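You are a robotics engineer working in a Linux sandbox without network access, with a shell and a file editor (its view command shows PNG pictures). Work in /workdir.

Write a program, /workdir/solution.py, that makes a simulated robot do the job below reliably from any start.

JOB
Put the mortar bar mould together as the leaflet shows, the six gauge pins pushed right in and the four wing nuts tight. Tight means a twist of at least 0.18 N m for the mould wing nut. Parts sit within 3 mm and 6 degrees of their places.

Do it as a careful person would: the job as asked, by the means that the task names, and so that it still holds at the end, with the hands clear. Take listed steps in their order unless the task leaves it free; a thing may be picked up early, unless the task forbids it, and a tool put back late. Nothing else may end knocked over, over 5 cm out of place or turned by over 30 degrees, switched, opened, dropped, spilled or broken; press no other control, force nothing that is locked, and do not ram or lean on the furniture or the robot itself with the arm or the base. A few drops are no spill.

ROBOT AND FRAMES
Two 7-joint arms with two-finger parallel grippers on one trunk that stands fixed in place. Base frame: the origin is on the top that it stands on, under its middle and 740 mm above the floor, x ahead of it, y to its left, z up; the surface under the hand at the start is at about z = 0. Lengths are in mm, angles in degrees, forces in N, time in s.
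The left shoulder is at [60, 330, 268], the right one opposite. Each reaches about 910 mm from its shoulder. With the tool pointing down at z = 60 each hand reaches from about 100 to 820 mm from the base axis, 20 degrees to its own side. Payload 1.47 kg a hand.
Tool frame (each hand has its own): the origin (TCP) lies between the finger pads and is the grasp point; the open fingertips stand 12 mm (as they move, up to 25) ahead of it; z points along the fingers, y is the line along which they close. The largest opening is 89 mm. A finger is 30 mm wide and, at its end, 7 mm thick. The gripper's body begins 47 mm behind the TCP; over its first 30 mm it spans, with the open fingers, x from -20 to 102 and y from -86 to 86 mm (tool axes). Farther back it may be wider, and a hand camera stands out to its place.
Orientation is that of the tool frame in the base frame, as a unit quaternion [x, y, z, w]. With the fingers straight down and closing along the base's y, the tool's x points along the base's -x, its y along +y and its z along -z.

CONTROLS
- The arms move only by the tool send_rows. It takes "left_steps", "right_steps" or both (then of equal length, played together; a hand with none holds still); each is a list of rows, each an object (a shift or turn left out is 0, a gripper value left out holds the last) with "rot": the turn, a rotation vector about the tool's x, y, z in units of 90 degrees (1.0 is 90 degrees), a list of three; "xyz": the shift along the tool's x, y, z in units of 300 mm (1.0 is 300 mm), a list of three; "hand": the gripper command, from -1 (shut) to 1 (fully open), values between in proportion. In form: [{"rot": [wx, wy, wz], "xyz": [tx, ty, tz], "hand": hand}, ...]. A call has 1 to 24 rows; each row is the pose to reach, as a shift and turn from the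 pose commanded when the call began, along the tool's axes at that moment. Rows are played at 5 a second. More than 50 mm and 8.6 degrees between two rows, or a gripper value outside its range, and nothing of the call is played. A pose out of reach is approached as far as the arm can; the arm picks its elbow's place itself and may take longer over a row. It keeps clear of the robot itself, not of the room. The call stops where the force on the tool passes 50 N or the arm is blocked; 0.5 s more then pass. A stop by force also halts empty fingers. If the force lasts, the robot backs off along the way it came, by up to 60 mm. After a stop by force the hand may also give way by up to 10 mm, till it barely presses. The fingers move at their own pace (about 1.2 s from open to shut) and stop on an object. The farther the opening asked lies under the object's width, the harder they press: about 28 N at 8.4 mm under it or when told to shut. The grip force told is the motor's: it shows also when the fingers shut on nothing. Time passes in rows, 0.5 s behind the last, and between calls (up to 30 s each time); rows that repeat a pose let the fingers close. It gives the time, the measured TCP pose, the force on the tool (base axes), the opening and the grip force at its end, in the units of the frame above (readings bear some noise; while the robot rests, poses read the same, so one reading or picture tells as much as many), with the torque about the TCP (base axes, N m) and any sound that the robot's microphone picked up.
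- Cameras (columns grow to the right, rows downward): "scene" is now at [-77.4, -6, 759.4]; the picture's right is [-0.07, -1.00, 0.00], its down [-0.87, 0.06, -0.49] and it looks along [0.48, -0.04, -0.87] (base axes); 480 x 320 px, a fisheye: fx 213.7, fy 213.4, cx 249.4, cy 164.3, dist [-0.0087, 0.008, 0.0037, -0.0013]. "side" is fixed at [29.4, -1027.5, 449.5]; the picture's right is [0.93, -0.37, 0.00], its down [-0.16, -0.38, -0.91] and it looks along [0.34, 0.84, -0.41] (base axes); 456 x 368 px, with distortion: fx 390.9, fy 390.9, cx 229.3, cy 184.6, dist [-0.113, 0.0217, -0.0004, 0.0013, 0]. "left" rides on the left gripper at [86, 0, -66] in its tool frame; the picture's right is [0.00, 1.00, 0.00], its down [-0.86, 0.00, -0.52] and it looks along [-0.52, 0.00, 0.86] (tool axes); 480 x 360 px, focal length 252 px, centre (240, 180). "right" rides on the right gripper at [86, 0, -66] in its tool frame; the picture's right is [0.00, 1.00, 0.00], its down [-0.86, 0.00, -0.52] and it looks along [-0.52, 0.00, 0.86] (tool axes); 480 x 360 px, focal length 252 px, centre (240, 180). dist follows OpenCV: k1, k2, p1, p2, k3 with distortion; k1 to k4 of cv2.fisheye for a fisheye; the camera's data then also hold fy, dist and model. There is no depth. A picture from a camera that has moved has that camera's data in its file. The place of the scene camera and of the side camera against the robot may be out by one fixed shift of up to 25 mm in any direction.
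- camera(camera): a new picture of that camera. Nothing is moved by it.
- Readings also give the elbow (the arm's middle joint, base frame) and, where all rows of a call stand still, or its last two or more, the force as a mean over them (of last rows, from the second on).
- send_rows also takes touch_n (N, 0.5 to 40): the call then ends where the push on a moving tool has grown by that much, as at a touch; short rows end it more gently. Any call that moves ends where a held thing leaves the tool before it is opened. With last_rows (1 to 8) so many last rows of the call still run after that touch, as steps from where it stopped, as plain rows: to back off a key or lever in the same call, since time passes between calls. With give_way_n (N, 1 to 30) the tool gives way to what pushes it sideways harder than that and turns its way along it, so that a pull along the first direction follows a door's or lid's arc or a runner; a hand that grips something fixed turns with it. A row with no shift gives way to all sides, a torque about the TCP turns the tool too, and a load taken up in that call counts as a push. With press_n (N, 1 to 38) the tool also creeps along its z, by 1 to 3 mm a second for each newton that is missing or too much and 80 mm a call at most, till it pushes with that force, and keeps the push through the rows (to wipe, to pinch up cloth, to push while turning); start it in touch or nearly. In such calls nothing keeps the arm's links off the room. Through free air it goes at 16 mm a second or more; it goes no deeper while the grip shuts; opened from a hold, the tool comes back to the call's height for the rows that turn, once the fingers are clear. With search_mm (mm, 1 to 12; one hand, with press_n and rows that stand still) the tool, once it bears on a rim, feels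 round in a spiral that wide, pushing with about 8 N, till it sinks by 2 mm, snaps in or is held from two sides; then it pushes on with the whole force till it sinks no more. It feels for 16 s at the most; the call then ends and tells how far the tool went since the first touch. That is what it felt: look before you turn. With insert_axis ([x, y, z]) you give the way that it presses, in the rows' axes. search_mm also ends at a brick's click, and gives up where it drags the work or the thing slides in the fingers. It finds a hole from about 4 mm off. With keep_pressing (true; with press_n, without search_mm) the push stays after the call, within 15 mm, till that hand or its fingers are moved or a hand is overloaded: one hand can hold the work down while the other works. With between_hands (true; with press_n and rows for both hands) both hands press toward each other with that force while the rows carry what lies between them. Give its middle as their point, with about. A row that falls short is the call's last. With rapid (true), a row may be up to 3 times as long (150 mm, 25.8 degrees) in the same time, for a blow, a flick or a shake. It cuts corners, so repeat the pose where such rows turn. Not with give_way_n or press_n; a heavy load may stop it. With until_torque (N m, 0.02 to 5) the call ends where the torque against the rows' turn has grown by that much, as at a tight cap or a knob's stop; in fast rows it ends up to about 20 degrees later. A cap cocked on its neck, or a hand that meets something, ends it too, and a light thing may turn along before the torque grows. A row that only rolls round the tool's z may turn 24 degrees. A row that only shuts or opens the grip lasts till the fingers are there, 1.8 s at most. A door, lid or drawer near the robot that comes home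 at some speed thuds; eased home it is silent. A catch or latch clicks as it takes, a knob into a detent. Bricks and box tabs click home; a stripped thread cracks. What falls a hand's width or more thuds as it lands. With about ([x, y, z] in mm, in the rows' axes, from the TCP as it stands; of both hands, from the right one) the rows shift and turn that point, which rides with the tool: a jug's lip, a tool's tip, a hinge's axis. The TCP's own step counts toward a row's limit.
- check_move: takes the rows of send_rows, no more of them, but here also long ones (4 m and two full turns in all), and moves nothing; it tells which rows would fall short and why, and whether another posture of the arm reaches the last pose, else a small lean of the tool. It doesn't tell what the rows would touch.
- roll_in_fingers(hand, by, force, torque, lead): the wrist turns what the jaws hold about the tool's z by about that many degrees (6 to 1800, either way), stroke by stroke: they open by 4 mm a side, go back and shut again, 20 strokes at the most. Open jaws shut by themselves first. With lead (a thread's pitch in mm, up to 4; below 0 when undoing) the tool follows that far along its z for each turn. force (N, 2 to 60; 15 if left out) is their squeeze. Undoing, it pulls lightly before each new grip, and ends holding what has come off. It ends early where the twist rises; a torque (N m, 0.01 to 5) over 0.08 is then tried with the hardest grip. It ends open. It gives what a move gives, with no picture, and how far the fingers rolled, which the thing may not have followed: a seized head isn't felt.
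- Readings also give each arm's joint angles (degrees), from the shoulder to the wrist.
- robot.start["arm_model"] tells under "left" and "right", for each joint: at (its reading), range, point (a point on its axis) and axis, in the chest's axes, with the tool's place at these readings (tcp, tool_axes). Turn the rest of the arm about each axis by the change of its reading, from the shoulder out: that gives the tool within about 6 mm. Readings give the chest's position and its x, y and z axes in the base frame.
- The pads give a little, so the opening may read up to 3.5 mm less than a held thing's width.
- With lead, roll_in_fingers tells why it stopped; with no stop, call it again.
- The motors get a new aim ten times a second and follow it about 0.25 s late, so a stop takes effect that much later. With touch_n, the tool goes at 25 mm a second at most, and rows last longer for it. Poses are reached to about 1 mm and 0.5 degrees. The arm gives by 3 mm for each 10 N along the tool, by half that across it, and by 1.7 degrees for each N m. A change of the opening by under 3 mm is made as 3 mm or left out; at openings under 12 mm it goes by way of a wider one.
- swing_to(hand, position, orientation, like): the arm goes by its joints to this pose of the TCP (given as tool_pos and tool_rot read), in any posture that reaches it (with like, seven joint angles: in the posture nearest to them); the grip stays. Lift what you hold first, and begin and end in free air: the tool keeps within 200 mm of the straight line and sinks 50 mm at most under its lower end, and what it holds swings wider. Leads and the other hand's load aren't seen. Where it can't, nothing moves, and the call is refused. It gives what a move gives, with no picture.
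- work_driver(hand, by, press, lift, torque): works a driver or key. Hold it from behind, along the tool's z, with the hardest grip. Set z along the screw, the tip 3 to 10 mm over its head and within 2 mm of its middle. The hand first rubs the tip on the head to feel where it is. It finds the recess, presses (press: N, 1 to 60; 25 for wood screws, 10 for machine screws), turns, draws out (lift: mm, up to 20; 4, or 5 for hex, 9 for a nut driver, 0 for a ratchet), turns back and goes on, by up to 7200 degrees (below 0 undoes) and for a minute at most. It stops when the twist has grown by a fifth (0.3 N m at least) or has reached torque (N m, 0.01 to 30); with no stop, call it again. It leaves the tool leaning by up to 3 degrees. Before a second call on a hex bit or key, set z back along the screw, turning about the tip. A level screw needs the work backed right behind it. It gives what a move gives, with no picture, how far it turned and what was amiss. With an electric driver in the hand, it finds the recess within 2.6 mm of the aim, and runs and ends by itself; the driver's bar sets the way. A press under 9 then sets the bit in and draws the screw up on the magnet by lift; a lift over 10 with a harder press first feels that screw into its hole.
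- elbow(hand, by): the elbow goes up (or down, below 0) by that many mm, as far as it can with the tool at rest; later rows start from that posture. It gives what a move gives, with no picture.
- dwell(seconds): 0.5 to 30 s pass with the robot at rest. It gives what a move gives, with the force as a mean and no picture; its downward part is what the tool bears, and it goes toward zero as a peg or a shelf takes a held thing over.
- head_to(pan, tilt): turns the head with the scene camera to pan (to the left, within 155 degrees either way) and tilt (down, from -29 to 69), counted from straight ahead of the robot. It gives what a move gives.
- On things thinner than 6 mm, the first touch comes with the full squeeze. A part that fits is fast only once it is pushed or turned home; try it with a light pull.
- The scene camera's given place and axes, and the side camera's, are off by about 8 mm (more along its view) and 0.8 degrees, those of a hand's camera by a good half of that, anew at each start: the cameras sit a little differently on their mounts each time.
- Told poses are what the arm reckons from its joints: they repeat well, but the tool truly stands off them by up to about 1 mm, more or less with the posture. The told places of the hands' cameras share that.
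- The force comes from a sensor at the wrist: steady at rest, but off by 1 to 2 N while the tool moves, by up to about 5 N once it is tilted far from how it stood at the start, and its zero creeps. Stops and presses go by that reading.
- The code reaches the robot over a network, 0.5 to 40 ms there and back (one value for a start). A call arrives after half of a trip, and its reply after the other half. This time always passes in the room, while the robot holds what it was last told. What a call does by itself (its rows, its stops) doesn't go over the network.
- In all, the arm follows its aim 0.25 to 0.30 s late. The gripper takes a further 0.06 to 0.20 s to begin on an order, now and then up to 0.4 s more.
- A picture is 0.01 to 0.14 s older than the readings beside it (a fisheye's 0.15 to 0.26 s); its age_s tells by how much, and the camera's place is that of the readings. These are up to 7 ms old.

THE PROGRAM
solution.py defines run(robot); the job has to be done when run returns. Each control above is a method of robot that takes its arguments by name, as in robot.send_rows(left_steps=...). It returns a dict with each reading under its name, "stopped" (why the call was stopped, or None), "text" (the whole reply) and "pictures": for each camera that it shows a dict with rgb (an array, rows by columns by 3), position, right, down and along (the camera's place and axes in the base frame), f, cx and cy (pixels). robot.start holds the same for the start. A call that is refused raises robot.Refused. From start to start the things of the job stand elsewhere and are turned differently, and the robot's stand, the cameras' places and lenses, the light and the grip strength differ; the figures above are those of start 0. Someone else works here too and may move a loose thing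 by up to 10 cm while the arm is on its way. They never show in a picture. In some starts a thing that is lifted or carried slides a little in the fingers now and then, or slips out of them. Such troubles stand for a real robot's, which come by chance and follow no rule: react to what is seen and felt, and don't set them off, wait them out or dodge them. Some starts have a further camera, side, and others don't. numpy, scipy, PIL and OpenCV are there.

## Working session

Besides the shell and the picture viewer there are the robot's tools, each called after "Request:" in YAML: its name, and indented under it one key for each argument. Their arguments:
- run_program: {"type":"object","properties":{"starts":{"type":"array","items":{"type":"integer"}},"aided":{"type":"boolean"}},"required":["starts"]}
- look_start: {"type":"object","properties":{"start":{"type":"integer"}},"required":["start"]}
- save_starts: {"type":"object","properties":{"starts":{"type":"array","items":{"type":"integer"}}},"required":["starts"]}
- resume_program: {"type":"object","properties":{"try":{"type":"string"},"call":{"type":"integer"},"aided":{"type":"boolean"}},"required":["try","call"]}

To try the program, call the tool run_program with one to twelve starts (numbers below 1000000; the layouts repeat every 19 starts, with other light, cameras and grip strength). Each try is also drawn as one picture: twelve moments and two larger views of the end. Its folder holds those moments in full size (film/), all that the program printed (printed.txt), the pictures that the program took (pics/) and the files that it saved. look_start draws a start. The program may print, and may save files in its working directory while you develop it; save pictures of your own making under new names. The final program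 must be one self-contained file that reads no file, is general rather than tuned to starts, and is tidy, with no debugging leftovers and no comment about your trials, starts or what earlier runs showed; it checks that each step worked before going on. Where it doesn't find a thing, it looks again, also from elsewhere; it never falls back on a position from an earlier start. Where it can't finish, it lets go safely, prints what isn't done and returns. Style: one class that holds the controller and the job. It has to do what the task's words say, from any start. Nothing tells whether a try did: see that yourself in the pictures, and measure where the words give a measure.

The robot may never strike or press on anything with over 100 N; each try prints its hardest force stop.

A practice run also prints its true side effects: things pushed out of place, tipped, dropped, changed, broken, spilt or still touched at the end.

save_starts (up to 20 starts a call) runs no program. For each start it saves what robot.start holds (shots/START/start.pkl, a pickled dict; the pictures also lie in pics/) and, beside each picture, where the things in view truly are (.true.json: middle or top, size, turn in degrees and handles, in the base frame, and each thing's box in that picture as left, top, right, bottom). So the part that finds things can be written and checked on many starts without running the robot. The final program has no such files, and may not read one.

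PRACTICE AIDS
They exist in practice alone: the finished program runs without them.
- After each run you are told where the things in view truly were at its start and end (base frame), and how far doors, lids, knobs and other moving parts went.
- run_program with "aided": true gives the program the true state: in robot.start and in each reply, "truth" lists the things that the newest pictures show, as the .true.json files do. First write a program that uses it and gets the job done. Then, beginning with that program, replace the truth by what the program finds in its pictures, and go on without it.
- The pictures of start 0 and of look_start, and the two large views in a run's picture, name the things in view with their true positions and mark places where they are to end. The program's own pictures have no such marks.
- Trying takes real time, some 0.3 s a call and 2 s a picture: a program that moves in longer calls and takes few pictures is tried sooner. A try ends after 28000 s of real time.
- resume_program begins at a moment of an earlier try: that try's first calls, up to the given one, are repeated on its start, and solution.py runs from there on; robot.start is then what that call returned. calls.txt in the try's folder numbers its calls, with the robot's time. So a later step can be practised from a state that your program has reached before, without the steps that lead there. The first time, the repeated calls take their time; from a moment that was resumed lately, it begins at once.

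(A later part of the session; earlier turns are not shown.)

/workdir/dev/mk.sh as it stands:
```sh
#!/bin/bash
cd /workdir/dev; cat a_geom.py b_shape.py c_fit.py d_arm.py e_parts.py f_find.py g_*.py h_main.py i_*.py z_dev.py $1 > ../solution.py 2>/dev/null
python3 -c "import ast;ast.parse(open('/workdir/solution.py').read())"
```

```bash
cd /workdir/dev; cat sm.sh; cat tr.sh; cat res.sh; wc -l *.py | tail -60; ls ../runs | tail -20
```

```text
#!/bin/bash
# sm.sh RUNPREFIX : mishaps of each start
for d in /workdir/runs/$1*; do echo "== $(basename $d) $(tail -1 $d/printed.txt | cut -c1-80)"; grep -E "MISHAP|PULL|FOUND|ASIDE|DRAG|RETRIEVE|HOW|REFUSED|DEV|its limit|blocked|out of reach" $d/trace.txt | sed -E "s/   # //; s/ real=[0-9]+//; s/'//g; s/ +/ /g; s/Mishap\(//; s/\[(advance|fit_next|pick_up).*, (\w+, \w+)\]/[\2]/; s/F \[.*\] w / /" | cut -c1-${W:-150} | uniq -c | sed 's/^ *//' | head -${N:-24}; done
#!/bin/bash
# tr.sh run from to : compact trace
awk -v a=${2:-0} -v b=${3:-99999} '/^[0-9]/{n=$1} n>=a&&n<=b' /workdir/runs/$1/trace.txt | sed -E "s/ q \[[^]]*\]//; s/send_rows //; s/camera (left|right) //; s/\{\} //; s/, /,/g; s/'//g; s/ +/ /g" | cut -c1-${W:-170}
#!/bin/bash
# res.sh RUN/vNNN [max steps] : program that goes on from that picture's state
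cat > /tmp/rr.py <<F
def run(robot):
    j=resumed(robot,'$1'); j.survey=lambda:None; adv=j.advance; n=[0]
    def advance():
        n[0]+=1
        if n[0]>${2:-999}: raise SystemExit
        return adv()
    j.advance=advance
    ${3:-pass}
    try: j.work()
    except SystemExit: pass
    j.say('end')
F
/workdir/dev/mk.sh /tmp/rr.py
python3 -c "
import pickle;d=pickle.load(open('/workdir/runs/$1.pkl','rb'));t=d['state']['now']['t'];print('spy call',d['call'],'t',t)
print([l for l in open('/workdir/runs/$1'[:-4]+'calls.txt') if 'camera' in l and abs(float(l.split()[1])-t)<1.5])"
    56 lib0.py
    63 lib1.py
    13 m1.py
    35 m10.py
    13 m2.py
    43 m3.py
    29 m4.py
    12 m5.py
     5 m6.py
    19 m7.py
    22 m8.py
    14 m9.py
     7 r1.py
     8 r2.py
    19 r3.py
    25 r4.py
    24 r5.py
     9 r6.py
    17 r7.py
    15 r8.py
    29 r9.py
     2 rf.py
    17 sheet.py
    14 t1.py
    14 t10.py
    10 t11.py
    15 t12.py
    13 t13.py
    25 t14.py
    17 t15.py
    14 t16.py
    10 t17.py
    17 t18.py
    14 t19.py
    16 t2.py
    15 t20.py
    20 t21.py
    12 t22.py
    14 t23.py
    17 t24.py
    17 t25.py
    12 t26.py
    12 t27.py
    19 t28.py
     7 t29.py
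    10 t3.py
     7 t30.py
    43 t4.py
    14 t4lib.py
    19 t5.py
     9 t6.py
     6 t7.py
    12 t8.py
    12 t9.py
    19 v.py
    12 w.py
    12 w2.py
    11 x.py
    88 z_dev.py
  3699 total
032_start10
033_start9
034_start9
035_start9
036_start9
037_start9
038_start9
039_start9
040_start10
040_start4
040_start5
040_start6
041_start10
041_start11
041_start12
041_start13
041_start4
041_start5
041_start7
041_start8
```

```bash
cd /workdir/dev; sed -i 's/|DEV|/|/' sm.sh; N=30 W=170 ./sm.sh 041; wc -l a_geom.py b_shape.py c_fit.py d_arm.py e_parts.py f_find.py g_holds.py h_main.py i_*.py z_dev.py
```

```text
== 041_start10 Not done: 1 x pin not fitted, 4 x nut not fitted, pins not checked, 4 x nut not 
1 PULL left 2 [ 23. -31. 0.] [ 27. -27.] -2 0 [50 t=74.7]
1 FOUND [285.5 255.5] 6.8 err[ -0.5 0.5 -32.9] yaw-0.2 tilt0 [63 t=123.7]
1 PULL left 2 [ 23. -31. 0.] [ 27. -27.] -2 0 [63 t=123.7]
1 FOUND [285.2 255.5] 6.8 err[ -0.8 0.5 -32.9] yaw-0.2 tilt0 [76 t=170.6]
1 PULL left 2 [ 23. -31. 0.] [ 27. -27.] -2 0 [76 t=170.6]
1 FOUND [285.4 255.5] 6.8 err[ -0.6 0.5 -32.9] yaw-0.2 tilt0 [89 t=217.0]
1 PULL left 2 [ 23. -31. 0.] [ 27. -27.] -2 0 [89 t=217.0]
1 FOUND [286.1 254.1] 6.5 err[ -0.9 0.1 -32.9] yaw-0.5 tilt0 [102 t=264.3]
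1 PULL left 2 [ 23. -31. 0.] [ 27. -27.] -2 0 [102 t=264.3]
1 FOUND [286.4 254.7] 6.5 err[ -0.6 0.7 -33. ] yaw-0.5 tilt0 [115 t=311.1]
1 PULL left 2 [ 23. -31. 0.] [ 26. -27.] -2 0 [115 t=311.1]
1 FOUND [286. 254.8] 6.5 err[ -1. 0.8 -32.9] yaw-0.5 tilt0 [128 t=358.5]
1 ASIDE plate False 1 [176 t=437.4]
1 ASIDE pin False 1 [467 t=940.3]
1 ASIDE pin False 1 [515 t=1018.1]
1 ASIDE pin False 1 [534 t=1073.8]
1 ASIDE pin False 1 [551 t=1125.9]
1 ASIDE pin False 1 [568 t=1178.3]
1 ASIDE pin False 1 [585 t=1228.9]
1 ASIDE pin False 1 [602 t=1278.9]
1 ASIDE pin False 1 [619 t=1328.8]
1 ASIDE pin False 1 [636 t=1380.5]
1 ASIDE pin False 1 [653 t=1432.9]
1 ASIDE pin False 1 [670 t=1484.7]
1 ASIDE pin False 1 [687 t=1535.8]
1 ASIDE pin False 1 [704 t=1587.3]
1 ASIDE pin False 1 [721 t=1640.6]
1 ASIDE pin False 1 [738 t=1693.0]
1 ASIDE pin False 1 [755 t=1744.5]
1 ASIDE pin False 1 [772 t=1797.4]
== 041_start11 Not done: 1 x pin not fitted, 4 x nut not fitted, pins not checked, 4 x nut not 
1 ASIDE pin False 1 [410 t=706.4]
1 MISHAP the pin did not go in) [deliver, insert_pin]
1 ASIDE pin True 2 [468 t=830.8]
1 MISHAP a pin is missing from the mould) [inspect_pins, sight_pin, sight_pin, strike_off]
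1 RETRIEVE pin [ 257. -152. 7.] 0.0 0 [509 t=899.6]
1 MISHAP the pin is not where it was) [retrieve, retrieve]
1 RETRIEVE pin [ 283. -177. 7.] 0.0 0 [512 t=903.5]
1 HOW pin [ 280. -174. 7.] left 0 0 [ 9. 24.] [-30.95 45.47 0. ] [515 t=907.4]
1 MISHAP "a move was cut short: stopped in row 6 (left hand): the force on the tool changed by as much as was asked; the commanded pose now lies on the [retrieve, move]
1 RETRIEVE pin [ 280. -174. 7.] 0.0 0 [523 t=927.0]
1 HOW pin [ 276. -177. 7.] left 0 0 [-9. 24.] [-31.03 45.41 0. ] [527 t=932.9]
1 MISHAP "a move was cut short: stopped in row 7 (left hand): the force on the tool changed by as much as was asked; the commanded pose now lies on the [retrieve, move]
1 RETRIEVE pin [ 276. -177. 7.] 0.0 0 [533 t=945.5]
1 HOW pin [ 277. -177. 7.] left 0 0 [12. 24.] [-31.04 45.4 0. ] [537 t=950.9]
1 MISHAP "a move was cut short: stopped in row 7 (left hand): the force on the tool changed by as much as was asked; the commanded pose now lies on the [retrieve, move]
1 RETRIEVE pin [ 277. -177. 7.] 0.0 0 [543 t=964.8]
1 HOW pin [ 284. -158. 7.] left 0 0 [ 9. 24.] [-31.11 45.35 0. ] [547 t=970.9]
1 MISHAP "a move was cut short: stopped in row 7 (left hand): the force on the tool changed by as much as was asked; the commanded pose now lies on the [retrieve, move]
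1 RETRIEVE pin [ 284. -158. 7.] 0.0 0 [553 t=984.7]
1 HOW pin [ 283. -159. 7.] left 0 0 [12. 24.] [-31.09 45.37 0. ] [557 t=990.7]
1 MISHAP "a move was cut short: stopped in row 7 (left hand): the force on the tool changed by as much as was asked; the commanded pose now lies on the [retrieve, move]
1 RETRIEVE pin [ 283. -159. 7.] 0.0 0 [563 t=1003.6]
1 HOW pin [ 270. -175. 7.] left 0 0 [12. 24.] [-31.05 45.39 0. ] [567 t=1010.3]
1 MISHAP "a move was cut short: stopped in row 7 (left hand): the force on the tool changed by as much as was asked; the commanded pose now lies on the [retrieve, move]
1 RETRIEVE pin [ 270. -175. 7.] 0.0 0 [573 t=1023.8]
1 HOW pin [ 282. -174. 7.] left 0 0 [12. 24.] [-31.1 45.36 0. ] [577 t=1029.9]
1 MISHAP "a move was cut short: stopped in row 7 (left hand): the force on the tool changed by as much as was asked; the commanded pose now lies on the [retrieve, move]
1 RETRIEVE pin [ 282. -174. 7.] 0.0 0 [583 t=1043.1]
1 HOW pin [ 281. -173. 7.] left 0 0 [12. 24.] [-31.11 45.36 0. ] [587 t=1048.8]
1 MISHAP "a move was cut short: stopped in row 6 (left hand): the force on the tool changed by as much as was asked; the commanded pose now lies on the [retrieve, move]
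== 041_start12 The mould is assembled and its nuts are tight.
1 PULL right 3 [-18. -55. 0.] [ -9. -24.] 15 0 [54 t=85.6]
1 FOUND [314.6 172.2] 129.4 err[ -0.4 -0.8 -33. ] yaw0.4 tilt0 [70 t=141.8]
1 DRAG wall [244 t=458.6]
1 RETRIEVE pin [105. 55. 7.] 0.0 0 [423 t=774.5]
1 HOW pin [105. 53. 7.] right -20 54.0 [ 9. 22.] None [428 t=780.5]
1 ASIDE pin True 1 [435 t=793.9]
1 ASIDE lying nut True 1 [543 t=983.3]
== 041_start13 The mould is assembled and its nuts are tight.
1 ASIDE pin True 1 [360 t=616.5]
== 041_start4 The mould is assembled and its nuts are tight.
1 MISHAP the nut was not caught) [pick_up, grasp]
1 MISHAP something is in the way of the nut) [pick_up, grasp]
1 ASIDE lying nut False 1 [530 t=953.0]
== 041_start5 The mould is assembled and its nuts are tight.
1 PULL left 3 [58. 4. 0.] [32. 16.] -13 0 [64 t=100.7]
1 FOUND [312.5 254.2] 6.8 err[ -0.5 0.2 -33. ] yaw-0.2 tilt0 [77 t=150.4]
1 PULL left 3 [ 12. -16. 0.] [ 3. -10.] -5 0 [77 t=150.4]
1 FOUND [317.4 249. ] 3.3 err[ -0.6 1. -33.1] yaw0.3 tilt0 [90 t=190.3]
1 285 swing_to REFUSED it found no way there; nothing moved [ 76. 54. 0. 54. -13. 68. -103.] [279. 346. 127.]
1 ASIDE pin False 1 [421 t=769.8]
1 MISHAP the pin was not caught) [pick_up, grasp]
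1 MISHAP the pin is not where it was) [grasp, locate]
1 ASIDE pin False 1 [481 t=866.4]
1 MISHAP no room to push the pin) [inspect_pins, press_home]
== 041_start7 The mould is assembled and its nuts are tight.
1 MISHAP the wall has slid in the fingers) [fit_next, deliver]
1 ASIDE wall True 2 [235 t=397.9]
1 463 swing_to REFUSED it found no way there; nothing moved [ -2. 34. 0. 104. 57. 102. -145.] [ 475. -131. 168.]
== 041_start8 The mould is assembled and its nuts are tight.
1 525 swing_to REFUSED it found no way there; nothing moved [ 72. 14. 19. 121. -66. 78. 136.] [ 259. -116. 187.]
1 ASIDE lying nut False 1 [550 t=952.3]
    82 a_geom.py
    78 b_shape.py
    92 c_fit.py
   117 d_arm.py
   207 e_parts.py
   344 f_find.py
   124 g_holds.py
   484 h_main.py
   240 i_plan.py
   147 i_see.py
   171 i_work.py
   219 i_xfit.py
   139 i_yjob.py
    88 z_dev.py
  2532 total
```

```bash
cd /workdir/dev; cat i_yjob.py i_xfit.py
```

```text
    # ------------------------------------------------------------ the job

    def recover(self):
        """After a mishap, get the hand straight up into free air."""
        for _ in range(3):
            spheres = self.bulk(self.reading('width'), self.load)
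            rise = TRAVEL_FLOOR + 15 - (carry(self.tool(), spheres[:, :3])[:, 2] - spheres[:, 3]).min()
            if self.load is None and rise > 0:
                self.jaws(min(self.reading('width') + 12, WIDE))
            if rise <= 0 or not self.glide(shift(z=rise + 1) @ self.aim, step=5, touch_n=20):
                return
            if self.load:
                self.lose(self.tool())
                self.let_go()

    def persist(self, step, *arguments, tries=16):
        """Repeat a step till it tells that it is done, getting clear and looking again after each mishap."""
        upset = False
        for _ in range(tries):
            try:
                if upset:
                    self.recover()
                if self.base_lost:
                    self.find_mould()
                upset = False
                if step(*arguments) is not False:
                    return
            except (Mishap, ValueError, cv2.error, self.robot.Refused) as mishap:
                self.note(mishap)
                upset = True
        raise Mishap(f'{step.__name__} did not succeed')

    @staticmethod
    def note(mishap):
        print('Trying again:', mishap)

    def ready_hand(self, hand):
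        self.use(hand)
        self.calibrate()

    def fit_next(self, kind):
        """One go at bringing another part of a kind to its seat."""
        if self.load is None:
            if self.leads:
                self.search(lambda: all(self.missing(other) <= 0 for other in COUNT), limit=4)
            pick = self.plan(kind)
            awkward = [part for part in self.loose if part.kind == kind and kind not in HALF]
            if pick is None and awkward:
                self.retrieve(awkward[self.dice.integers(len(awkward))])
                return False
            if pick is None:
                self.loose = [part for part in self.loose if part.kind != kind]
                self.search(lambda: self.missing(kind) <= 0)
                return False
            if pick.slide is not None:
                self.drag(pick)
                return False
            self.pick_up(pick)
        return self.deliver()

    def press_home(self, i):
        holds = [option for option in HOLDS['pin'] if option.final]
        chains = [[approach('pin', self.seat('pin', i), option.grip)] for option in holds]
        rated = {hand: self.rate_holds(hand, holds, chains, self.mould(('pin', i)) + self.clutter()) for hand in HANDS}
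        hand = min(HANDS, key=lambda hand: rated[hand][0].min())
        k = rated[hand][0].argmin()
        if not np.isfinite(rated[hand][0][k, 0]):
            raise Mishap('no room to push the pin')
        self.use(hand)
        self.jaws(0)
        self.travel(rated[hand][1][k, 0], chains[k][0][0])
        self.sight_mould(self.look())
        for pose in approach('pin', self.seat('pin', i), holds[k].grip)[1:3]:
            self.move(pose, step=10, touch_n=8)
        self.push_pin(self.seat('pin', i), holds[k].grip)

    def inspect_pins(self, side):
        """Look at the pins of one end plate, and push in one that stands out."""
        plate = self.base @ PLACES['plate'][side]
        view = self.look_at(carry(plate, (0, -6, 20)), (200, 250), (12, 28), lambda pose: abs(
            carry(inv(plate), (pose @ CAMERA_MOUNT)[:3, 3])[1] + 30) / 20 + 2 * abs(pose[:3, 0] @ plate[:3, 0]))
        self.sight_mould(view)
        for i in sorted(self.fitted['pin'] & set(range(3 * side, 3 * side + 3))):
            if self.sight_pin(view, i) > 1.5:
                self.press_home(i)
                return False
        self.inspected.add(side)
        return True

    def next_step(self):
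        """The first thing on the leaflet that is still to do."""
        for kind in COUNT:
            if self.load and self.load.kind != kind and len(self.fitted[kind]) < COUNT[kind]:
                return self.set_aside,
            if kind not in self.roomy:
                return self.make_room, kind
            if len(self.fitted[kind]) < COUNT[kind]:
                return self.fit_next, kind
            if kind == 'pin' and len(self.inspected) < 2:
                return self.inspect_pins, min({0, 1} - self.inspected)
        slack = [i for i in (0, 3, 1, 2) if i not in self.tight]
        return (self.tighten, slack[0]) if slack else None

    def advance(self):
        step, *arguments = self.next_step()
        return step(*arguments)

    def withdraw(self):
        """Set down what is still held, and raise the hand."""
        for step in (self.recover, self.set_aside, self.park):
            try:
                if self.load or step != self.set_aside:
                    self.persist(step, tries=3)
            except Mishap as mishap:
                print(mishap)

    def survey(self):
        self.persist(self.get_bearings, tries=4)
        for hand in HANDS[::-1]:
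            self.persist(self.ready_hand, hand, tries=4)
        self.persist(self.read_leaflet, tries=4)
        self.persist(self.search, lambda: all(self.missing(kind) <= 0 for kind in COUNT), tries=4)

    def work(self):
        try:
            self.survey()
            for _ in range(60):
                if self.next_step() is None:
                    break
                self.persist(self.advance)
        except Mishap as mishap:
            print('Giving up:', mishap)
        self.withdraw()
        undone = [f'{COUNT[kind] - len(places)} x {kind} not fitted' for kind, places in self.fitted.items()
                  if len(places) < COUNT[kind]]
        undone += ['pins not checked'] * (len(self.inspected) < 2)
        undone += [f'{4 - len(self.tight)} x nut not tight'] * (len(self.tight) < 4)
        print('Not done: ' + ', '.join(undone) if undone else 'The mould is assembled and its nuts are tight.')

    # ------------------------------------------------------------ fitting the parts

    def place_of_load(self, seat):
        return inv(seat) @ self.tool() @ self.load.grip

    def line_up(self, pose, back):
        """Bring the load to a pose by way of a point just before it, where the arm's sag is taken out."""
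        goal = pose @ inv(self.load.grip)
        self.move(shift(*back) @ goal, step=12)
        self.aims[self.hand] = self.tool()
        self.move(goal, step=5, rest=2)

    def wiggle(self, way, depth, radius, **options):
        """Go depth along the z of a frame while weaving across it, so that a part slips off any rim."""
        rows = np.arange(1, 25)
        weave = radius * np.sin(2 * np.pi * rows[:, None] / (8, 6, 12)) * (1, 1, 0.35)
        return self.play([way @ flat(*sway, depth * row / 24) @ inv(way) @ self.aim
                          for row, sway in zip(rows, weave)], **options)

    def wrench(self):
        return np.concatenate([self.reading('ft_force'), self.reading('wrist_torque')])

    def ease(self, free):
        """Shift and turn away from what pushes the load sideways; free is the wrench with nothing touched."""
        x, y, _, _, _, twist = self.wrench() - free
        spot = self.aim[:3, 3]
        step = np.clip((0.25 * x, 0.25 * y, 3 * twist), (-1, -1, -0.5), (1, 1, 0.5))
        self.move(shift(*spot) @ flat(*step) @ shift(*-spot) @ self.aim)

    def deliver(self):
        """Bring the load to the handiest free seat, or else to a spot from where it can go there."""
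        load = self.load
        seats, costs, joints = self.puts(self.hand, load.kind, [load])
        if not np.isfinite(costs.min()) and gap(load.grip, load.meant.grip) < 4:
            seats, costs, joints = self.puts(self.hand, load.kind, [load.meant])
        costs = costs[0] + self.effort(self.hand, joints[0])
        load.tries += 1
        if load.astray or load.tries > 3 or not np.isfinite(costs.min()):
            self.set_aside()
            return False
        i, spin = seats[costs.argmin()]
        above = approach(load.kind, self.seat(load.kind, i) @ turn(z=spin), load.grip)[0]
        self.travel(joints[0, costs.argmin()], above)
        view = self.look()
        self.sight_load(view)
        self.sight_mould(view)
        if load.astray:
            raise Mishap(f'the {load.kind} has slid in the fingers')
        put_in = {'pin': self.insert_pin, 'nut': self.start_nut}.get(load.kind, self.lower_bar)
        try:
            put_in(self.seat(load.kind, i) @ turn(z=spin))
        finally:
            # Even a part that slips on its way in mostly lands in its seat; the next look there tells.
            if self.load is None:
                self.fitted[load.kind].add(i)
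        return True

    def level_bar(self, seat):
        """If the bar has swivelled in the fingers, raise its low end; tells the height of the other above the seat."""
        aim, load, grip = self.aim, self.load, self.load.grip
        self.sight_load(self.look())
        self.aims[self.hand] = aim
        if abs(self.place_of_load(seat)[0, 3]) > 4.5:
            load.grip = grip
        place = self.place_of_load(seat)
        tilt = rotvec(place)[1]
        end = carry(place, (-np.sign(tilt) * HALF[load.kind][0] * 0.92, 0, 0))
        if abs(tilt) > 1:
            self.move(seat @ shift(*end) @ turn(y=-tilt) @ shift(*-end) @ inv(seat) @ self.aim, step=1.2)
        return end[2]

    def sink_bar(self, seat, free, entry):
        """Work a bar down stage by stage; tells whether it came to rest on the base."""
        low_stops = 0
        for _ in range(14):
            height = self.place_of_load(seat)[2, 3]
            stopped = self.wiggle(seat @ DOWN, min(height + 4, 4 if height > entry - 6 else 11), 1.1, touch_n=9)
            height = self.level_bar(seat)
            low_stops += bool(stopped and height < 5)
            if stopped and height < 2 or low_stops == 2:
                return True
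            if height > entry - 2.5:
                return False
            if stopped:
                self.move(shift(z=2.5) @ self.aim, step=1, rest=2)
            self.ease(free)
        return False

    def lower_bar(self, seat):
        load = self.load
        entry = STUD_TOP - BASE_TOP if load.kind == 'plate' else BAR_HEIGHT
        self.line_up(shift(z=entry + 1.5) @ seat, 5 * UP)
        free = self.wrench()
        self.wiggle(seat @ DOWN, 4.5, 1.3 + 0.3 * load.tries)
        if not self.sink_bar(seat, free, entry):
            for _ in range(int((entry + 14 - self.place_of_load(seat)[2, 3]) / 11)):
                self.wiggle(seat @ DOWN, -11, 0.8)
            raise Mishap(f'the {load.kind} did not go in')
        if load.kind == 'plate':
            self.move(shift(*-seat[:3, 1] * (1.8 + self.place_of_load(seat)[1, 3])) @ self.aim, step=1, rest=1)
        self.let_go()
        self.move(HOVER @ self.aim, step=20)

    def feel_in(self, way, start, depth):
        """From start, work a small load by depth along the z of way into its seat; tells whether it went in."""
        for x, y in ((0, 0), (1.2, 0), (-1.2, 0), (0, 1.2), (0, -1.2)):
            self.line_up(way @ shift(x, y) @ inv(way) @ start, -4 * way[:3, 2])
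            self.wiggle(way, 4.5, 1.5, touch_n=8)
            for attempt in range(5):
                gone = (self.tool() @ self.load.grip - start)[:3, 3] @ way[:3, 2]
                if gone > depth - (1.5 if attempt < 2 else 3.5):
                    return True
                if attempt == 4 or (attempt and gone < 4.5):
                    break
                self.wiggle(way, depth + 1 - gone, 0.8, touch_n=6)
            self.wiggle(way, -gone - 2, 0.5)
        return False

    def insert_pin(self, seat):
        self.move(approach('pin', seat, self.load.grip)[1], step=15)
        if not self.feel_in(seat @ turn(y=90), seat @ shift(x=-25.5), 24.5):
            self.load.astray = True
            raise Mishap('the pin did not go in')
        grip = self.load.grip
        self.let_go()
        self.push_pin(seat, grip)

    def push_pin(self, seat, grip):
        """Push a pin home with the edge of the shut fingers, turned as they would be to hold it at grip."""
        edge = carry(inv(grip), [(x, 0, fingertip(0) - z) for x in (-15.1, 15.1) for z in range(25)])
        home = seat @ shift(x=-16 - edge[np.abs(edge[:, 2]) < 6.5, 0].max()) @ inv(grip)
        self.move(shift(*-10 * seat[:3, 0]) @ home, step=10)
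        self.jaws(0)
        self.glide(shift(*4 * seat[:3, 0]) @ home, step=1, touch_n=7)
        if (home - self.tool())[:3, 3] @ seat[:3, 0] > 2:
            self.wiggle(seat @ turn(y=90), 12, 0.8, touch_n=10)
        self.move(shift(*-10 * seat[:3, 0]) @ home, step=10)
        self.move(shift(z=80) @ self.aim)

    def start_nut(self, seat):
        place = inv(self.base) @ seat
        self.move(shift(z=36) @ seat @ inv(self.load.grip), step=15, rest=1)
        self.sight_mould(self.look(), needed=False)
        seat = self.base @ place
        self.jaws(0)
        if not self.feel_in(seat @ DOWN, shift(z=STUD_TOP - MOULD_TOP + 1.5) @ seat, 8.5):
            self.load.astray = True
            raise Mishap('the nut did not go onto its stud')
        self.let_go()
        self.move(HOVER @ self.aim, step=20)

    # ------------------------------------------------------------ tightening

    def roll(self, start, was, to, step=22.0, **options):
        """Turn the tool about its axis, between angles counted from start; tells the angle that it got to."""
        count = int(abs(to - was) / step) + 1
        sink = np.linspace(0, max(to - was, 0) / 150, count + 1)
        stopped = self.play([start @ turn(z=angle) @ shift(z=depth)
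                             for angle, depth in zip(np.linspace(was, to, count + 1), sink)][step < 8:], **options)
        if stopped and 'torque' not in stopped:
            raise Mishap(f'the turn was cut short: {stopped}')
        return (heading(inv(start) @ self.tool()) + 60) % 360 - 60 if stopped else to

    def twist(self):
        return self.reading('wrist_torque')[2]

    def screw_down(self, start, angle):
        """Half turns with the hub between the pads till the nut bears, then small steps till it is tight."""
        bearing, unloaded = False, []
        for _ in range(22):
            unloaded.append(self.twist())
            if abs(self.jaws(0) - 12) > 2.5:
                raise Mishap('the nut was not caught')
            if not bearing and angle < 180:
                angle = self.roll(start, angle, 180, until_torque=0.15)
                bearing = angle != 180
            for _ in range(int(min(205 - angle, 70) / 5) if bearing else 0):
                angle = self.roll(start, angle, angle + 5, step=1.3)
                if self.twist() - np.mean(unloaded) > TIGHT:
                    self.jaws(NUT_CLEAR)
                    return
            bearing = self.twist() - np.mean(unloaded) > 0.12
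            self.jaws(NUT_CLEAR)
            if angle > 160:
                angle = self.roll(start, angle, angle - 180)
        raise Mishap('the nut does not get tight')

    def feel_wings(self):
        """How high the nut that was just turned stands, by a touch on its wings."""
        above = shift(z=30) @ self.aim
        self.move(above, step=10)
        self.jaws(0)
        self.glide(shift(z=-19) @ above, step=1.5, touch_n=3)
        height = self.tool()[2, 3] - fingertip(0)
        self.move(shift(z=50) @ above)
        return height

    def tighten(self, i):
        plan = self.plan_turning(i)
        if not np.isfinite(plan.cost):
            raise Mishap('no room to turn the nut')
        self.use(plan.hand)
        self.jaws(NUT_CLEAR)
        self.travel(plan.joints, HOVER @ self.seat('nut', i) @ turn(z=plan.yaw) @ TURNING)
        view = self.look()
        self.sight_mould(view)
        nut = self.sight_nut(view, i)
        start = self.seat('nut', i) @ turn(z=plan.yaw) @ TURNING
        angle = self.roll(HOVER @ start, 0, (heading(start) - heading(nut) + 15) % 180 - 15)
        self.move(shift(z=25) @ start @ turn(z=angle), step=25)
        self.move(start @ turn(z=angle), step=5, touch_n=6)
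        self.screw_down(start, angle)
        if abs(self.feel_wings() - MOULD_TOP - BOXES['nut'][5]) > 3:
            raise Mishap('the nut is not down on the plate')
        self.tight.add(i)
        if len(self.tight) == COUNT['nut']:
            self.inspected.clear()
        return True
```

```bash
cd /workdir/dev; cat i_plan.py i_work.py
```

```text
    # ------------------------------------------------------------ choosing what to take, and how

    def seat(self, kind, i):
        """Where a part belongs, going by the base and the end plates as they were last seen."""
        if kind == 'wall':
            return self.base @ wall_place(self.plates, i)
        if kind == 'pin':
            return self.base @ self.plates[i // 3] @ inv(PLACES['plate'][i // 3]) @ PLACES[kind][i]
        return self.base @ PLACES[kind][i]

    def rate_holds(self, hand, holds, chains, solids):
        """stations() for a list of chains for each hold; both results are indexed by hold and chain."""
        chains = np.array(chains)
        costs, joints = np.zeros(chains.shape[:2]), np.zeros(chains.shape[:2] + (7,))
        for opening in {option.opening for option in holds}:
            same = np.array([option.opening == opening for option in holds])
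            cost, start = self.stations(hand, np.concatenate(chains[same]), hand_spheres(opening), solids)
            costs[same], joints[same] = cost.reshape(same.sum(), -1), start.reshape(same.sum(), -1, 7)
        return costs, joints

    def takes(self, hand, holds, poses, solids):
        """What it costs to pick up or set down a part at these poses."""
        chains = [[descent(pose @ inv(option.grip)) for pose in poses] for option in holds]
        return self.rate_holds(hand, holds, chains, solids)

    def vacant(self, kind):
        return sorted(set(range(COUNT[kind])) - self.fitted[kind])

    def puts(self, hand, kind, holds, places=None):
        """The free seats as (place, spin), and what it costs to bring a part to them."""
        seats, costs, joints = [], [], []
        for i in places or self.vacant(kind):
            chains = [[approach(kind, self.seat(kind, i) @ turn(z=spin), option.grip) for spin in SPINS[kind]]
                      for option in holds]
            solids = grown(self.mould((kind, i)), 2.5 * (kind == 'nut')) + self.clutter()
            cost, start = self.rate_holds(hand, holds, chains, solids)
            seats += [(i, spin) for spin in SPINS[kind]]
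            costs.append(np.where([[option.final] for option in holds], cost, np.inf))
            joints.append(start)
        return seats, np.hstack(costs), np.hstack(joints)

    def plan(self, kind):
        """The cheapest pick of a loose part; one that can go straight to a seat comes before any other."""
        picks, onward = [], {}
        for hand, part in itertools.product(HANDS, [part for part in self.loose if part.kind == kind]):
            if part.floor or stance(part) not in HOLDS or (part.misses > 3 and kind not in HALF):
                continue
            holds = HOLDS[stance(part)]
            costs, joints = self.takes(hand, holds, [part.pose], self.mould() + self.clutter(part))
            if np.isfinite(costs).any() and (hand, stance(part)) not in onward:
                onward[hand, stance(part)] = self.puts(hand, kind, holds)[1].min(axis=1)
            for k in np.flatnonzero(np.isfinite(costs[:, 0])):
                cost = costs[k, 0] + holds[k].cost + self.effort(hand, joints[k, 0]) + 2 * (1 - part.trust)
                cost += min(onward[hand, stance(part)][k], 20) + 3 * part.misses + self.dice.uniform(0, part.misses)
                tool = part.pose @ inv(holds[k].grip)
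                cost += 3 * sum(gap(tool, tried) < 12 and swing_angle(tool, tried) < 8 for tried in self.vain)
                picks.append(Bag(hand=hand, part=part, hold=holds[k], joints=joints[k, 0], cost=cost, slide=None))
        if not picks and kind in HALF:
            picks = [drag for drag in (self.plan_drag(part) for part in self.loose if part.kind == kind) if drag]
        return min(picks, key=lambda pick: pick.cost, default=None)

    def free_spots(self, radius):
        """Spots on the bench with that much room round them, the handiest first."""
        spots = plane_grid((120, 560), (-480, 481), 40.0).reshape(-1, 3)
        inside = carry(inv(self.leaflet), spots)[:, :2]
        spots = spots[np.all((inside > BENCH[0] + radius + 40) & (inside < BENCH[2] - radius - 40), axis=1)]
        solids = self.room() + self.mould() + self.clutter()
        space = clearance(spots[:, None] + 8 * UP, np.zeros(1), solids) - radius
        spots, space = spots[space > 5], space[space > 5]
        return spots[np.argsort(np.linalg.norm(spots - (300, 0, 0), axis=1) - 3 * np.minimum(space, 50))]

    def plan_relay(self):
        """A free spot to set the load down, from where one of the hands can take it to a seat."""
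        load, solids = self.load, self.mould() + self.clutter()
        holds = HOLDS.get(load.stance, HOLDS[load.kind])
        onward = {hand: self.puts(hand, load.kind, holds)[1].min(axis=1) + [option.cost for option in holds]
                  for hand in HANDS}
        leads = []
        for spot in self.free_spots(45)[:40]:
            poses = [flat(spot[0], spot[1], yaw) @ RESTS[load.stance] for yaw in range(0, 360, 20)]
            costs, joints = (a[0] for a in self.takes(self.hand, [load], poses, solids))
            body = load_spheres(load.kind, np.eye(4))
            costs[clearance(carry_all(np.array(poses), body[:, :3]), body[:, 3], solids + self.room()) < 20] = np.inf
            if np.isfinite(costs).any():
                costs += np.min([(self.takes(hand, holds, poses, solids)[0] + onward[hand][:, None]).min(axis=0)
                                 for hand in HANDS], axis=0).clip(max=20)
                best = costs.argmin()
                leads.append(Bag(pose=poses[best], joints=joints[best], cost=costs[best]))
            if sum(lead.cost < 20 for lead in leads) >= 4:
                break
        if not leads:
            raise Mishap(f'no free spot for the {load.kind}')
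        return min(leads, key=lambda lead: lead.cost)

    def plan_drag(self, part):
        """A way to slide a bar from a spot where its middle can't be reached to one where it can."""
        solids, body = self.mould() + self.clutter(part), load_spheres(part.kind, np.eye(4))
        holds = drag_holds(part.kind)
        grabs = [Bag(hand=hand, hold=option, cost=cost + option.cost) for hand in HANDS for option, cost
                 in zip(holds, self.takes(hand, holds, [part.pose], solids)[0][:, 0]) if np.isfinite(cost)]
        ends = []
        for x, y, yaw in self.dice.normal(size=(900 * bool(grabs), 3)) * (50, 50, 20):
            end = part.pose @ flat(x, y, yaw)
            swept = np.array([blend(part.pose, end, share) for share in np.linspace(0.1, 1, 10)])
            space = clearance(carry_all(swept, body[:, :3]), body[:, 3], solids + self.room())
            if space.min() > 4 and space[-1] > 12 and self.on_bench(Bag(kind=part.kind, pose=end), 110):
                ends.append(end)
            if len(ends) == 80:
                break
        if not ends:
            return None
        onward = np.min([self.takes(hand, HOLDS[part.kind], ends, solids)[0].min(axis=0) for hand in HANDS], axis=0)
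        onward += [gap(end, part.pose) / 60 + swing_angle(end, part.pose) / 30 for end in ends]
        drags = []
        for grab in sorted(grabs, key=lambda grab: grab.cost)[:8]:
            tool = inv(grab.hold.grip)
            chains = [descent(part.pose @ tool) + [blend(part.pose, end, 0.5) @ tool] + descent(end @ tool)[::-1]
                      for end in ends]
            costs, joints = self.stations(grab.hand, chains, hand_spheres(grab.hold.opening), solids)
            n = (costs + onward).argmin()
            drags.append(Bag(hand=grab.hand, part=part, hold=grab.hold, joints=joints[n], slide=inv(part.pose) @ ends[n],
                             cost=costs[n] + onward[n] + grab.hold.cost))
        return min((drag for drag in drags if np.isfinite(drag.cost)), key=lambda drag: drag.cost, default=None)

    def choose(self, holds, chains, solids):
        """The best of some holds, each with its chain of tool poses, if any is possible; a little left to chance."""
        picks = []
        for hand in HANDS:
            costs, joints = (a[:, 0] for a in self.rate_holds(hand, holds, np.array(chains)[:, None], solids))
            costs += self.effort(hand, joints) + [option.cost for option in holds] + self.dice.uniform(0, 1, len(holds))
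            k = costs.argmin()
            picks.append(Bag(hand=hand, hold=holds[k], joints=joints[k], cost=costs[k], way=None))
        return min((pick for pick in picks if np.isfinite(pick.cost)), key=lambda pick: pick.cost, default=None)

    def plan_pinch(self, part, way=np.zeros(3)):
        """A way to pinch a small part where it lies, or where it would lie after a shift."""
        pose = shift(*way) @ part.pose
        holds = pinches(Bag(kind=part.kind, pose=pose, floor=part.floor), heading(self.base))
        chains = [descent(pose @ inv(option.grip)) for option in holds]
        base, *others = self.mould() + self.clutter(part)
        return self.choose(holds, chains, [base] + grown(others, 1)) or self.choose(holds, chains, [base] + others)

    def plan_stroke(self, part, holds, way, **options):
        """A way to bring the shut fingers to one of some holds, and from there sideways."""
        tools = [part.pose @ inv(option.grip) for option in holds]
        chains = [descent(tool) + [shift(*way / 2) @ tool] + descent(shift(*way) @ tool)[::-1] for tool in tools]
        stroke = self.choose(holds, chains, self.mould() + self.clutter(part))
        return stroke and Bag(**{**vars(stroke), 'way': way}, options=options)

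    def plan_topple(self, part):
        """A way to push over a nut that stands on its wings."""
        way = self.dice.choice((-32, 32)) * part.pose[:3, 1]
        holds = [hold(part.pose, part.spot + 3 * UP - 0.6 * way, heading(part.pose) + yaw, pitch,
                      (0, fingertip(0)), None, 0, abs(pitch) / 20) for yaw in (0, 180) for pitch in (0, 20, -20)]
        return self.plan_stroke(part, holds, way, touch_n=6)

    def plan_rake(self, part):
        """A way to draw a small part under the fingertips from a corner to where there is room to pinch it."""
        solids = self.mould()[bool(part.floor):] + self.clutter(part) + self.room()
        ways = np.vstack([ngon(30, 8), ngon(55, 8)]) @ self.base[:3, :2].T
        space = clearance(part.spot + np.linspace(0, ways, 12)[:, :, None], np.zeros(1), solids)
        merit = np.minimum(space[-1], 60) - np.linalg.norm(ways, axis=1) / 5 + self.dice.uniform(0, 3, len(ways))
        for k in np.argsort(-merit):
            stays = self.on_bench(Bag(kind=part.kind, pose=shift(*ways[k]) @ part.pose), 20)
            if stays and space[:, k].min() > min(space[0, k], 16) - 1 and self.plan_pinch(part, ways[k]):
                stroke = self.plan_stroke(part, presses(part, heading(self.base)), ways[k], press_n=5)
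                if stroke:
                    return stroke
        return None

    def plan_retrieval(self, part):
        plans = [self.plan_pinch, self.plan_rake]
        if self.dice.uniform() < (0.15 if part.floor else 0.75):
            plans.reverse()
        for plan in [self.plan_topple] * (stance(part) == 'upturned nut' and not part.floor) + plans:
            pick = plan(part)
            if pick:
                return pick
        raise Mishap(f'the {part.kind} cannot be got at')

    def plan_turning(self, i):
        """The hand, and the stretch of its wrist's turn over a stud, that are the least awkward."""
        plans, solids = [], self.mould(('nut', i)) + self.clutter()
        tools = [self.seat('nut', i) @ turn(z=yaw) @ TURNING for yaw in range(0, 360, 15)]
        chains = [[HOVER @ tool] + [tool @ turn(z=roll) for roll in np.linspace(-20, 205, 10)] for tool in tools]
        for hand in HANDS:
            costs, joints = self.stations(hand, chains, hand_spheres(NUT_CLEAR), solids)
            costs += self.effort(hand, joints)
            k = costs.argmin()
            plans.append(Bag(hand=hand, yaw=15 * k, joints=joints[k], cost=costs[k]))
        return min(plans, key=lambda plan: plan.cost)

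    def foresee(self, base, chore, i):
        """What it will cost to fill a seat, or to turn the nut there, with the base at a pose; 20 if it is cramped."""
        later, kinds = copy.copy(self), list(COUNT)
        later.base, later.loose, later.margin = base, [], 6.0
        ready = kinds if chore == 'turn' else kinds[:kinds.index(chore) + 1]
        later.fitted = {kind: set(range(COUNT[kind] * (kind in ready))) for kind in kinds}
        if chore == 'turn':
            return min(later.plan_turning(i).cost, 20)
        holds = [option for option in HOLDS['lying nut' if chore == 'nut' else chore] if option.final]
        return min([later.puts(hand, chore, holds, [i])[1].min() for hand in HANDS] + [20])

    def free_pulls(self):
        """Pulls on a stud that leave the base close to where it stood at first, and that push nothing."""
        rim = np.vstack([np.linspace(a, b, 20) for a, b in loop(lift(rect(-104, 104, -108, 108), 8))])
        pulls = []
        for i, way in itertools.product(self.vacant('nut'), np.vstack([ngon(20, 6), ngon(39, 12), ngon(58, 12, 15)])):
            end = self.base @ trailing(STUDS[i], way)
            swept = carry_all(np.array([blend(self.base, end, share) for share in np.linspace(0, 1, 6)]), rim)
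            spaces = (clearance(swept, np.zeros(len(rim)), [solid]) for solid in self.room() + self.clutter())
            if gap(end, self.home) < 40 and swing_angle(end, self.home) < 20 and \
                    all(space.min() > min(space[0], 6) - 0.5 for space in spaces):
                pulls.append(Bag(stud=i, way=self.base[:3, :2] @ way, end=end))
        return pulls

    def plan_pull(self):
        """A pull that gets the base away from what would keep the hands from one of its seats, if one is needed."""
        chores = [(kind, i) for kind in COUNT for i in self.vacant(kind)] + [('turn', i) for i in range(len(STUDS))]
        cramped = [chore for chore in chores if self.foresee(self.base, *chore) == 20]

        def best(pulls, among):
            for pull in pulls:
                costs = np.array([self.foresee(pull.end, *chore) for chore in among])
                pull.cramped, pull.cost = np.sum(costs == 20), costs.sum() + gap(self.base, pull.end) / 40
            return sorted((pull for pull in pulls if pull.cramped < len(cramped)), key=lambda pull: pull.cost)

        for pull in best(best(self.free_pulls(), cramped)[:8], chores) if cramped else []:
            # The stud would slide along the pads, so they have to face the way it goes.
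            across = np.degrees(np.arctan2(pull.way[1], pull.way[0])) - heading(self.base) + 90
            tools = [PLACES['nut'][pull.stud] @ turn(z=across + yaw) @ PULLING for yaw in (0, 180, -15, 15, 165, 195)]
            chains = [descent(self.base @ tool) + descent(shift(*pull.way) @ self.base @ tool)[::-1] for tool in tools]
            for pull.hand in (self.hand, HANDS[self.hand == 'left']):
                solids = self.mould(('nut', pull.stud)) + self.clutter()
                costs, joints = self.stations(pull.hand, chains, hand_spheres(30), solids)
                if costs.min() < 3:
                    pull.tool, pull.joints = tools[costs.argmin()], joints[costs.argmin()]
                    return pull
        return None

    # ------------------------------------------------------------ picking up and setting down

    def move(self, goal, **options):
        stopped = self.glide(goal, **options)
        if stopped:
            raise Mishap(f'a move was cut short: {stopped}')

    def locate(self, part):
        """Look for a part where it was seen last; forget it if it is no longer there."""
        view, solids = self.look(), self.mould() + self.clutter(part)
        self.mask_bench(view)
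        part.misses += 1
        seen = fit_flat(view, part.kind, part.pose, solids, (4, 4, 4, 0.3), (7, 5, 3, 2, 1.5))
        if part.kind in HALF and bar_merit(view, part.kind, seen.pose, solids, 0) > 0.45:
            part.pose = seen.pose
            return part
        self.loose = [other for other in self.loose if other is not part]
        self.take_stock(view, part.spot)
        other = next((other for other in self.loose if np.linalg.norm(other.spot - part.spot) < 12), None)
        if part.kind not in HALF and seen.score > max(0.65, other.score + 0.1 if other else 0):
            part.pose = seen.pose
            self.loose = [rest for rest in self.loose if rest is not other] + [part]
            return part
        if other is not None and stance(other) == stance(part):
            twins = [other.pose] + [other.pose @ turn(z=180)] * (part.kind in ('wall', 'nut'))
            other.pose, other.misses = min(twins, key=lambda pose: swing_angle(pose, part.pose)), part.misses
            if swing_angle(other.pose, part.pose) < 20:
                return other
        self.leads.append(part.spot)
        raise Mishap(f'the {part.kind} is not where it was')

    def level_wings(self, pose, option):
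        """Press a lying nut level by the roots of its wings, since slanted ones twist out from between the pads."""
        goal = pose @ inv(option.grip)
        edge = carry(goal, (-15 * np.sign(option.pitch), 0, fingertip(17)))
        press = shift(*(carry(pose, (0, 0, 6.5)) - edge)) @ goal
        self.jaws(17)
        self.move(shift(z=14) @ press, step=8)
        self.glide(press, step=2, touch_n=6)
        self.move(shift(z=10) @ press, step=2)
        self.jaws(option.opening)
        self.move(shift(z=15) @ goal, step=8)

    def grasp(self, pick):
        """Go to a part, look closely and shut the fingers on it."""
        option = pick.hold
        self.vain.append(pick.part.pose @ inv(option.grip))
        self.use(pick.hand)
        self.jaws(option.opening + 20)
        self.travel(pick.joints, HOVER @ pick.part.pose @ inv(option.grip))
        part = self.locate(pick.part)
        solids = self.mould() + self.clutter(part)
        if not np.isfinite(self.takes(self.hand, [option], [part.pose], grown(solids, -2))[0][0, 0]):
            raise Mishap(f'something is in the way of the {part.kind}')
        self.jaws(option.opening)
        self.move(shift(z=40) @ part.pose @ inv(option.grip), step=20, rest=1)
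        view = self.look()
        self.mask_bench(view)
        guesses = [] if part.kind in HALF else find_brass(view, self.base, solids, part.spot)
        guesses = [guess.pose for guess in guesses + [part] if guess.kind == part.kind
                   and gap(guess.pose, part.pose) < 8 and swing_angle(guess.pose, part.pose) < 20]
        seen = max((fit_flat(view, part.kind, pose, solids, (3, 3, 4, 0.3), (6, 4, 3, 2, 1.5)) for pose in guesses),
                   key=lambda found: found.score)
        if part.kind == 'plate' and groove_side(view, seen.pose) < 0:
            part.pose = seen.pose @ turn(z=180)
            raise Mishap('the plate stands the other way round')
        if seen.score < 0.4:
            raise Mishap(f'the {part.kind} is not clear to see')
        part.pose = seen.pose
        goal = part.pose @ inv(option.grip)
        self.move(shift(z=32) @ goal, step=10)
        if stance(part) == 'lying nut' and option.final:
            self.level_wings(part.pose, option)
        self.move(goal, step=5, touch_n=6)
        # Fingers that have little way left to go can't flick a small part off if it slips.
        width = self.jaws(0 if part.kind in HALF else option.width - 3.2)
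        if abs(width - option.width) > 2.5 or not self.is_holding():
            self.jaws(option.opening)
            raise Mishap(f'the {part.kind} was not caught')
        self.vain.pop()
        return part

    def take_up(self, part, option):
        self.loose = [other for other in self.loose if other is not part]
        self.loads[self.hand] = Bag(**vars(option), meant=option, kind=part.kind, stance=stance(part),
                                    misses=part.misses, tries=0, astray=False)
        self.load.grip = self.load.taken = inv(self.tool()) @ part.pose
        self.move(HOVER @ self.aim, step=15)

    def pick_up(self, pick):
        self.take_up(self.grasp(pick), pick.hold)
        self.sight_load(self.look(), fresh=True)

    def drag(self, pick):
        part = self.grasp(pick)
        part.pose = part.pose @ pick.slide
        part.spot = middle(part.kind, part.pose)
        self.glide(part.pose @ inv(pick.hold.grip), step=5, touch_n=15)
        self.jaws(pick.hold.opening)
        self.move(HOVER @ self.aim)

    def retrieve(self, part):
        """Get a small part that can't be taken in the usual ways out into the open."""
        self.loose = [other for other in self.loose if other is not part]
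        self.leads.append(part.spot)
        self.look_down(part.spot)
        near = [other for other in self.loose if other.kind not in HALF and np.linalg.norm(other.spot - part.spot) < 25]
        if not near:
            raise Mishap(f'the {part.kind} is not where it was')
        part = near[0]
        pick = self.plan_retrieval(part)
        goal = part.pose @ inv(pick.hold.grip)
        self.use(pick.hand)
        self.jaws(pick.hold.opening)
        self.travel(pick.joints, HOVER @ goal)
        self.move(shift(z=45) @ goal, step=15)
        if pick.way is None:
            self.move(goal, step=4, touch_n=6)
            if self.jaws(0) < 4:
                raise Mishap(f'the {part.kind} was not caught')
            outward = (part.spot - self.base[:3, 3])[:2]
            if not part.floor and np.linalg.norm(outward) < 150:
                step = shift(*10 * unit(outward), 2)
                self.move(step @ goal, step=2, touch_n=12)
                part.pose = step @ part.pose
            self.take_up(part, pick.hold)
            self.load.astray = True
        else:
            self.move(shift(z=4) @ goal, step=5, touch_n=6)
            self.glide(shift(*pick.way) @ goal, step=3, **pick.options)
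            self.loose = [other for other in self.loose if other is not part]
            self.leads.append(part.spot + pick.way)
            self.move(HOVER @ self.aim, step=15)

    def make_room(self, kind):
        """Before the parts of a kind go on, pull the base a little aside if it stands too cramped."""
        pull = self.plan_pull() if self.pulls < 6 else None
        if pull is None:
            self.roomy.add(kind)
            return
        self.pulls += 1
        self.use(pull.hand)
        self.jaws(30)
        self.travel(pull.joints, HOVER @ self.base @ pull.tool)
        self.sight_mould(self.look())
        self.move(shift(z=20) @ self.base @ pull.tool, step=15)
        self.move(self.base @ pull.tool, step=5, touch_n=6)
        self.jaws(0)
        self.glide(shift(*pull.way) @ self.aim, step=3, touch_n=30)
        self.aims[self.hand], self.base, self.base_lost = self.tool(), pull.end, True
        self.jaws(30)
        self.move(HOVER @ self.aim, step=15)

    def let_go(self):
        load, self.loads[self.hand] = self.load, None
        self.jaws(load.opening)

    def set_aside(self):
        """Set the load down on a free spot, to take it anew."""
        load, spot = self.load, self.plan_relay()
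        if spot.cost >= 20:
            self.roomy.discard(load.kind)
        self.travel(spot.joints, HOVER @ spot.pose @ inv(load.grip))
        self.sight_load(self.look())
        self.move(shift(z=12) @ spot.pose @ inv(load.grip), step=15)
        self.glide(shift(z=-0.3) @ spot.pose @ inv(load.grip), step=1, touch_n=4)
        self.let_go()
        self.loose.append(Bag(kind=load.kind, pose=spot.pose, spot=middle(load.kind, spot.pose), trust=0.8,
                              score=0.0, floor=0.0, misses=max(load.misses - 1, 0)))
        self.move(HOVER @ self.aim)
```

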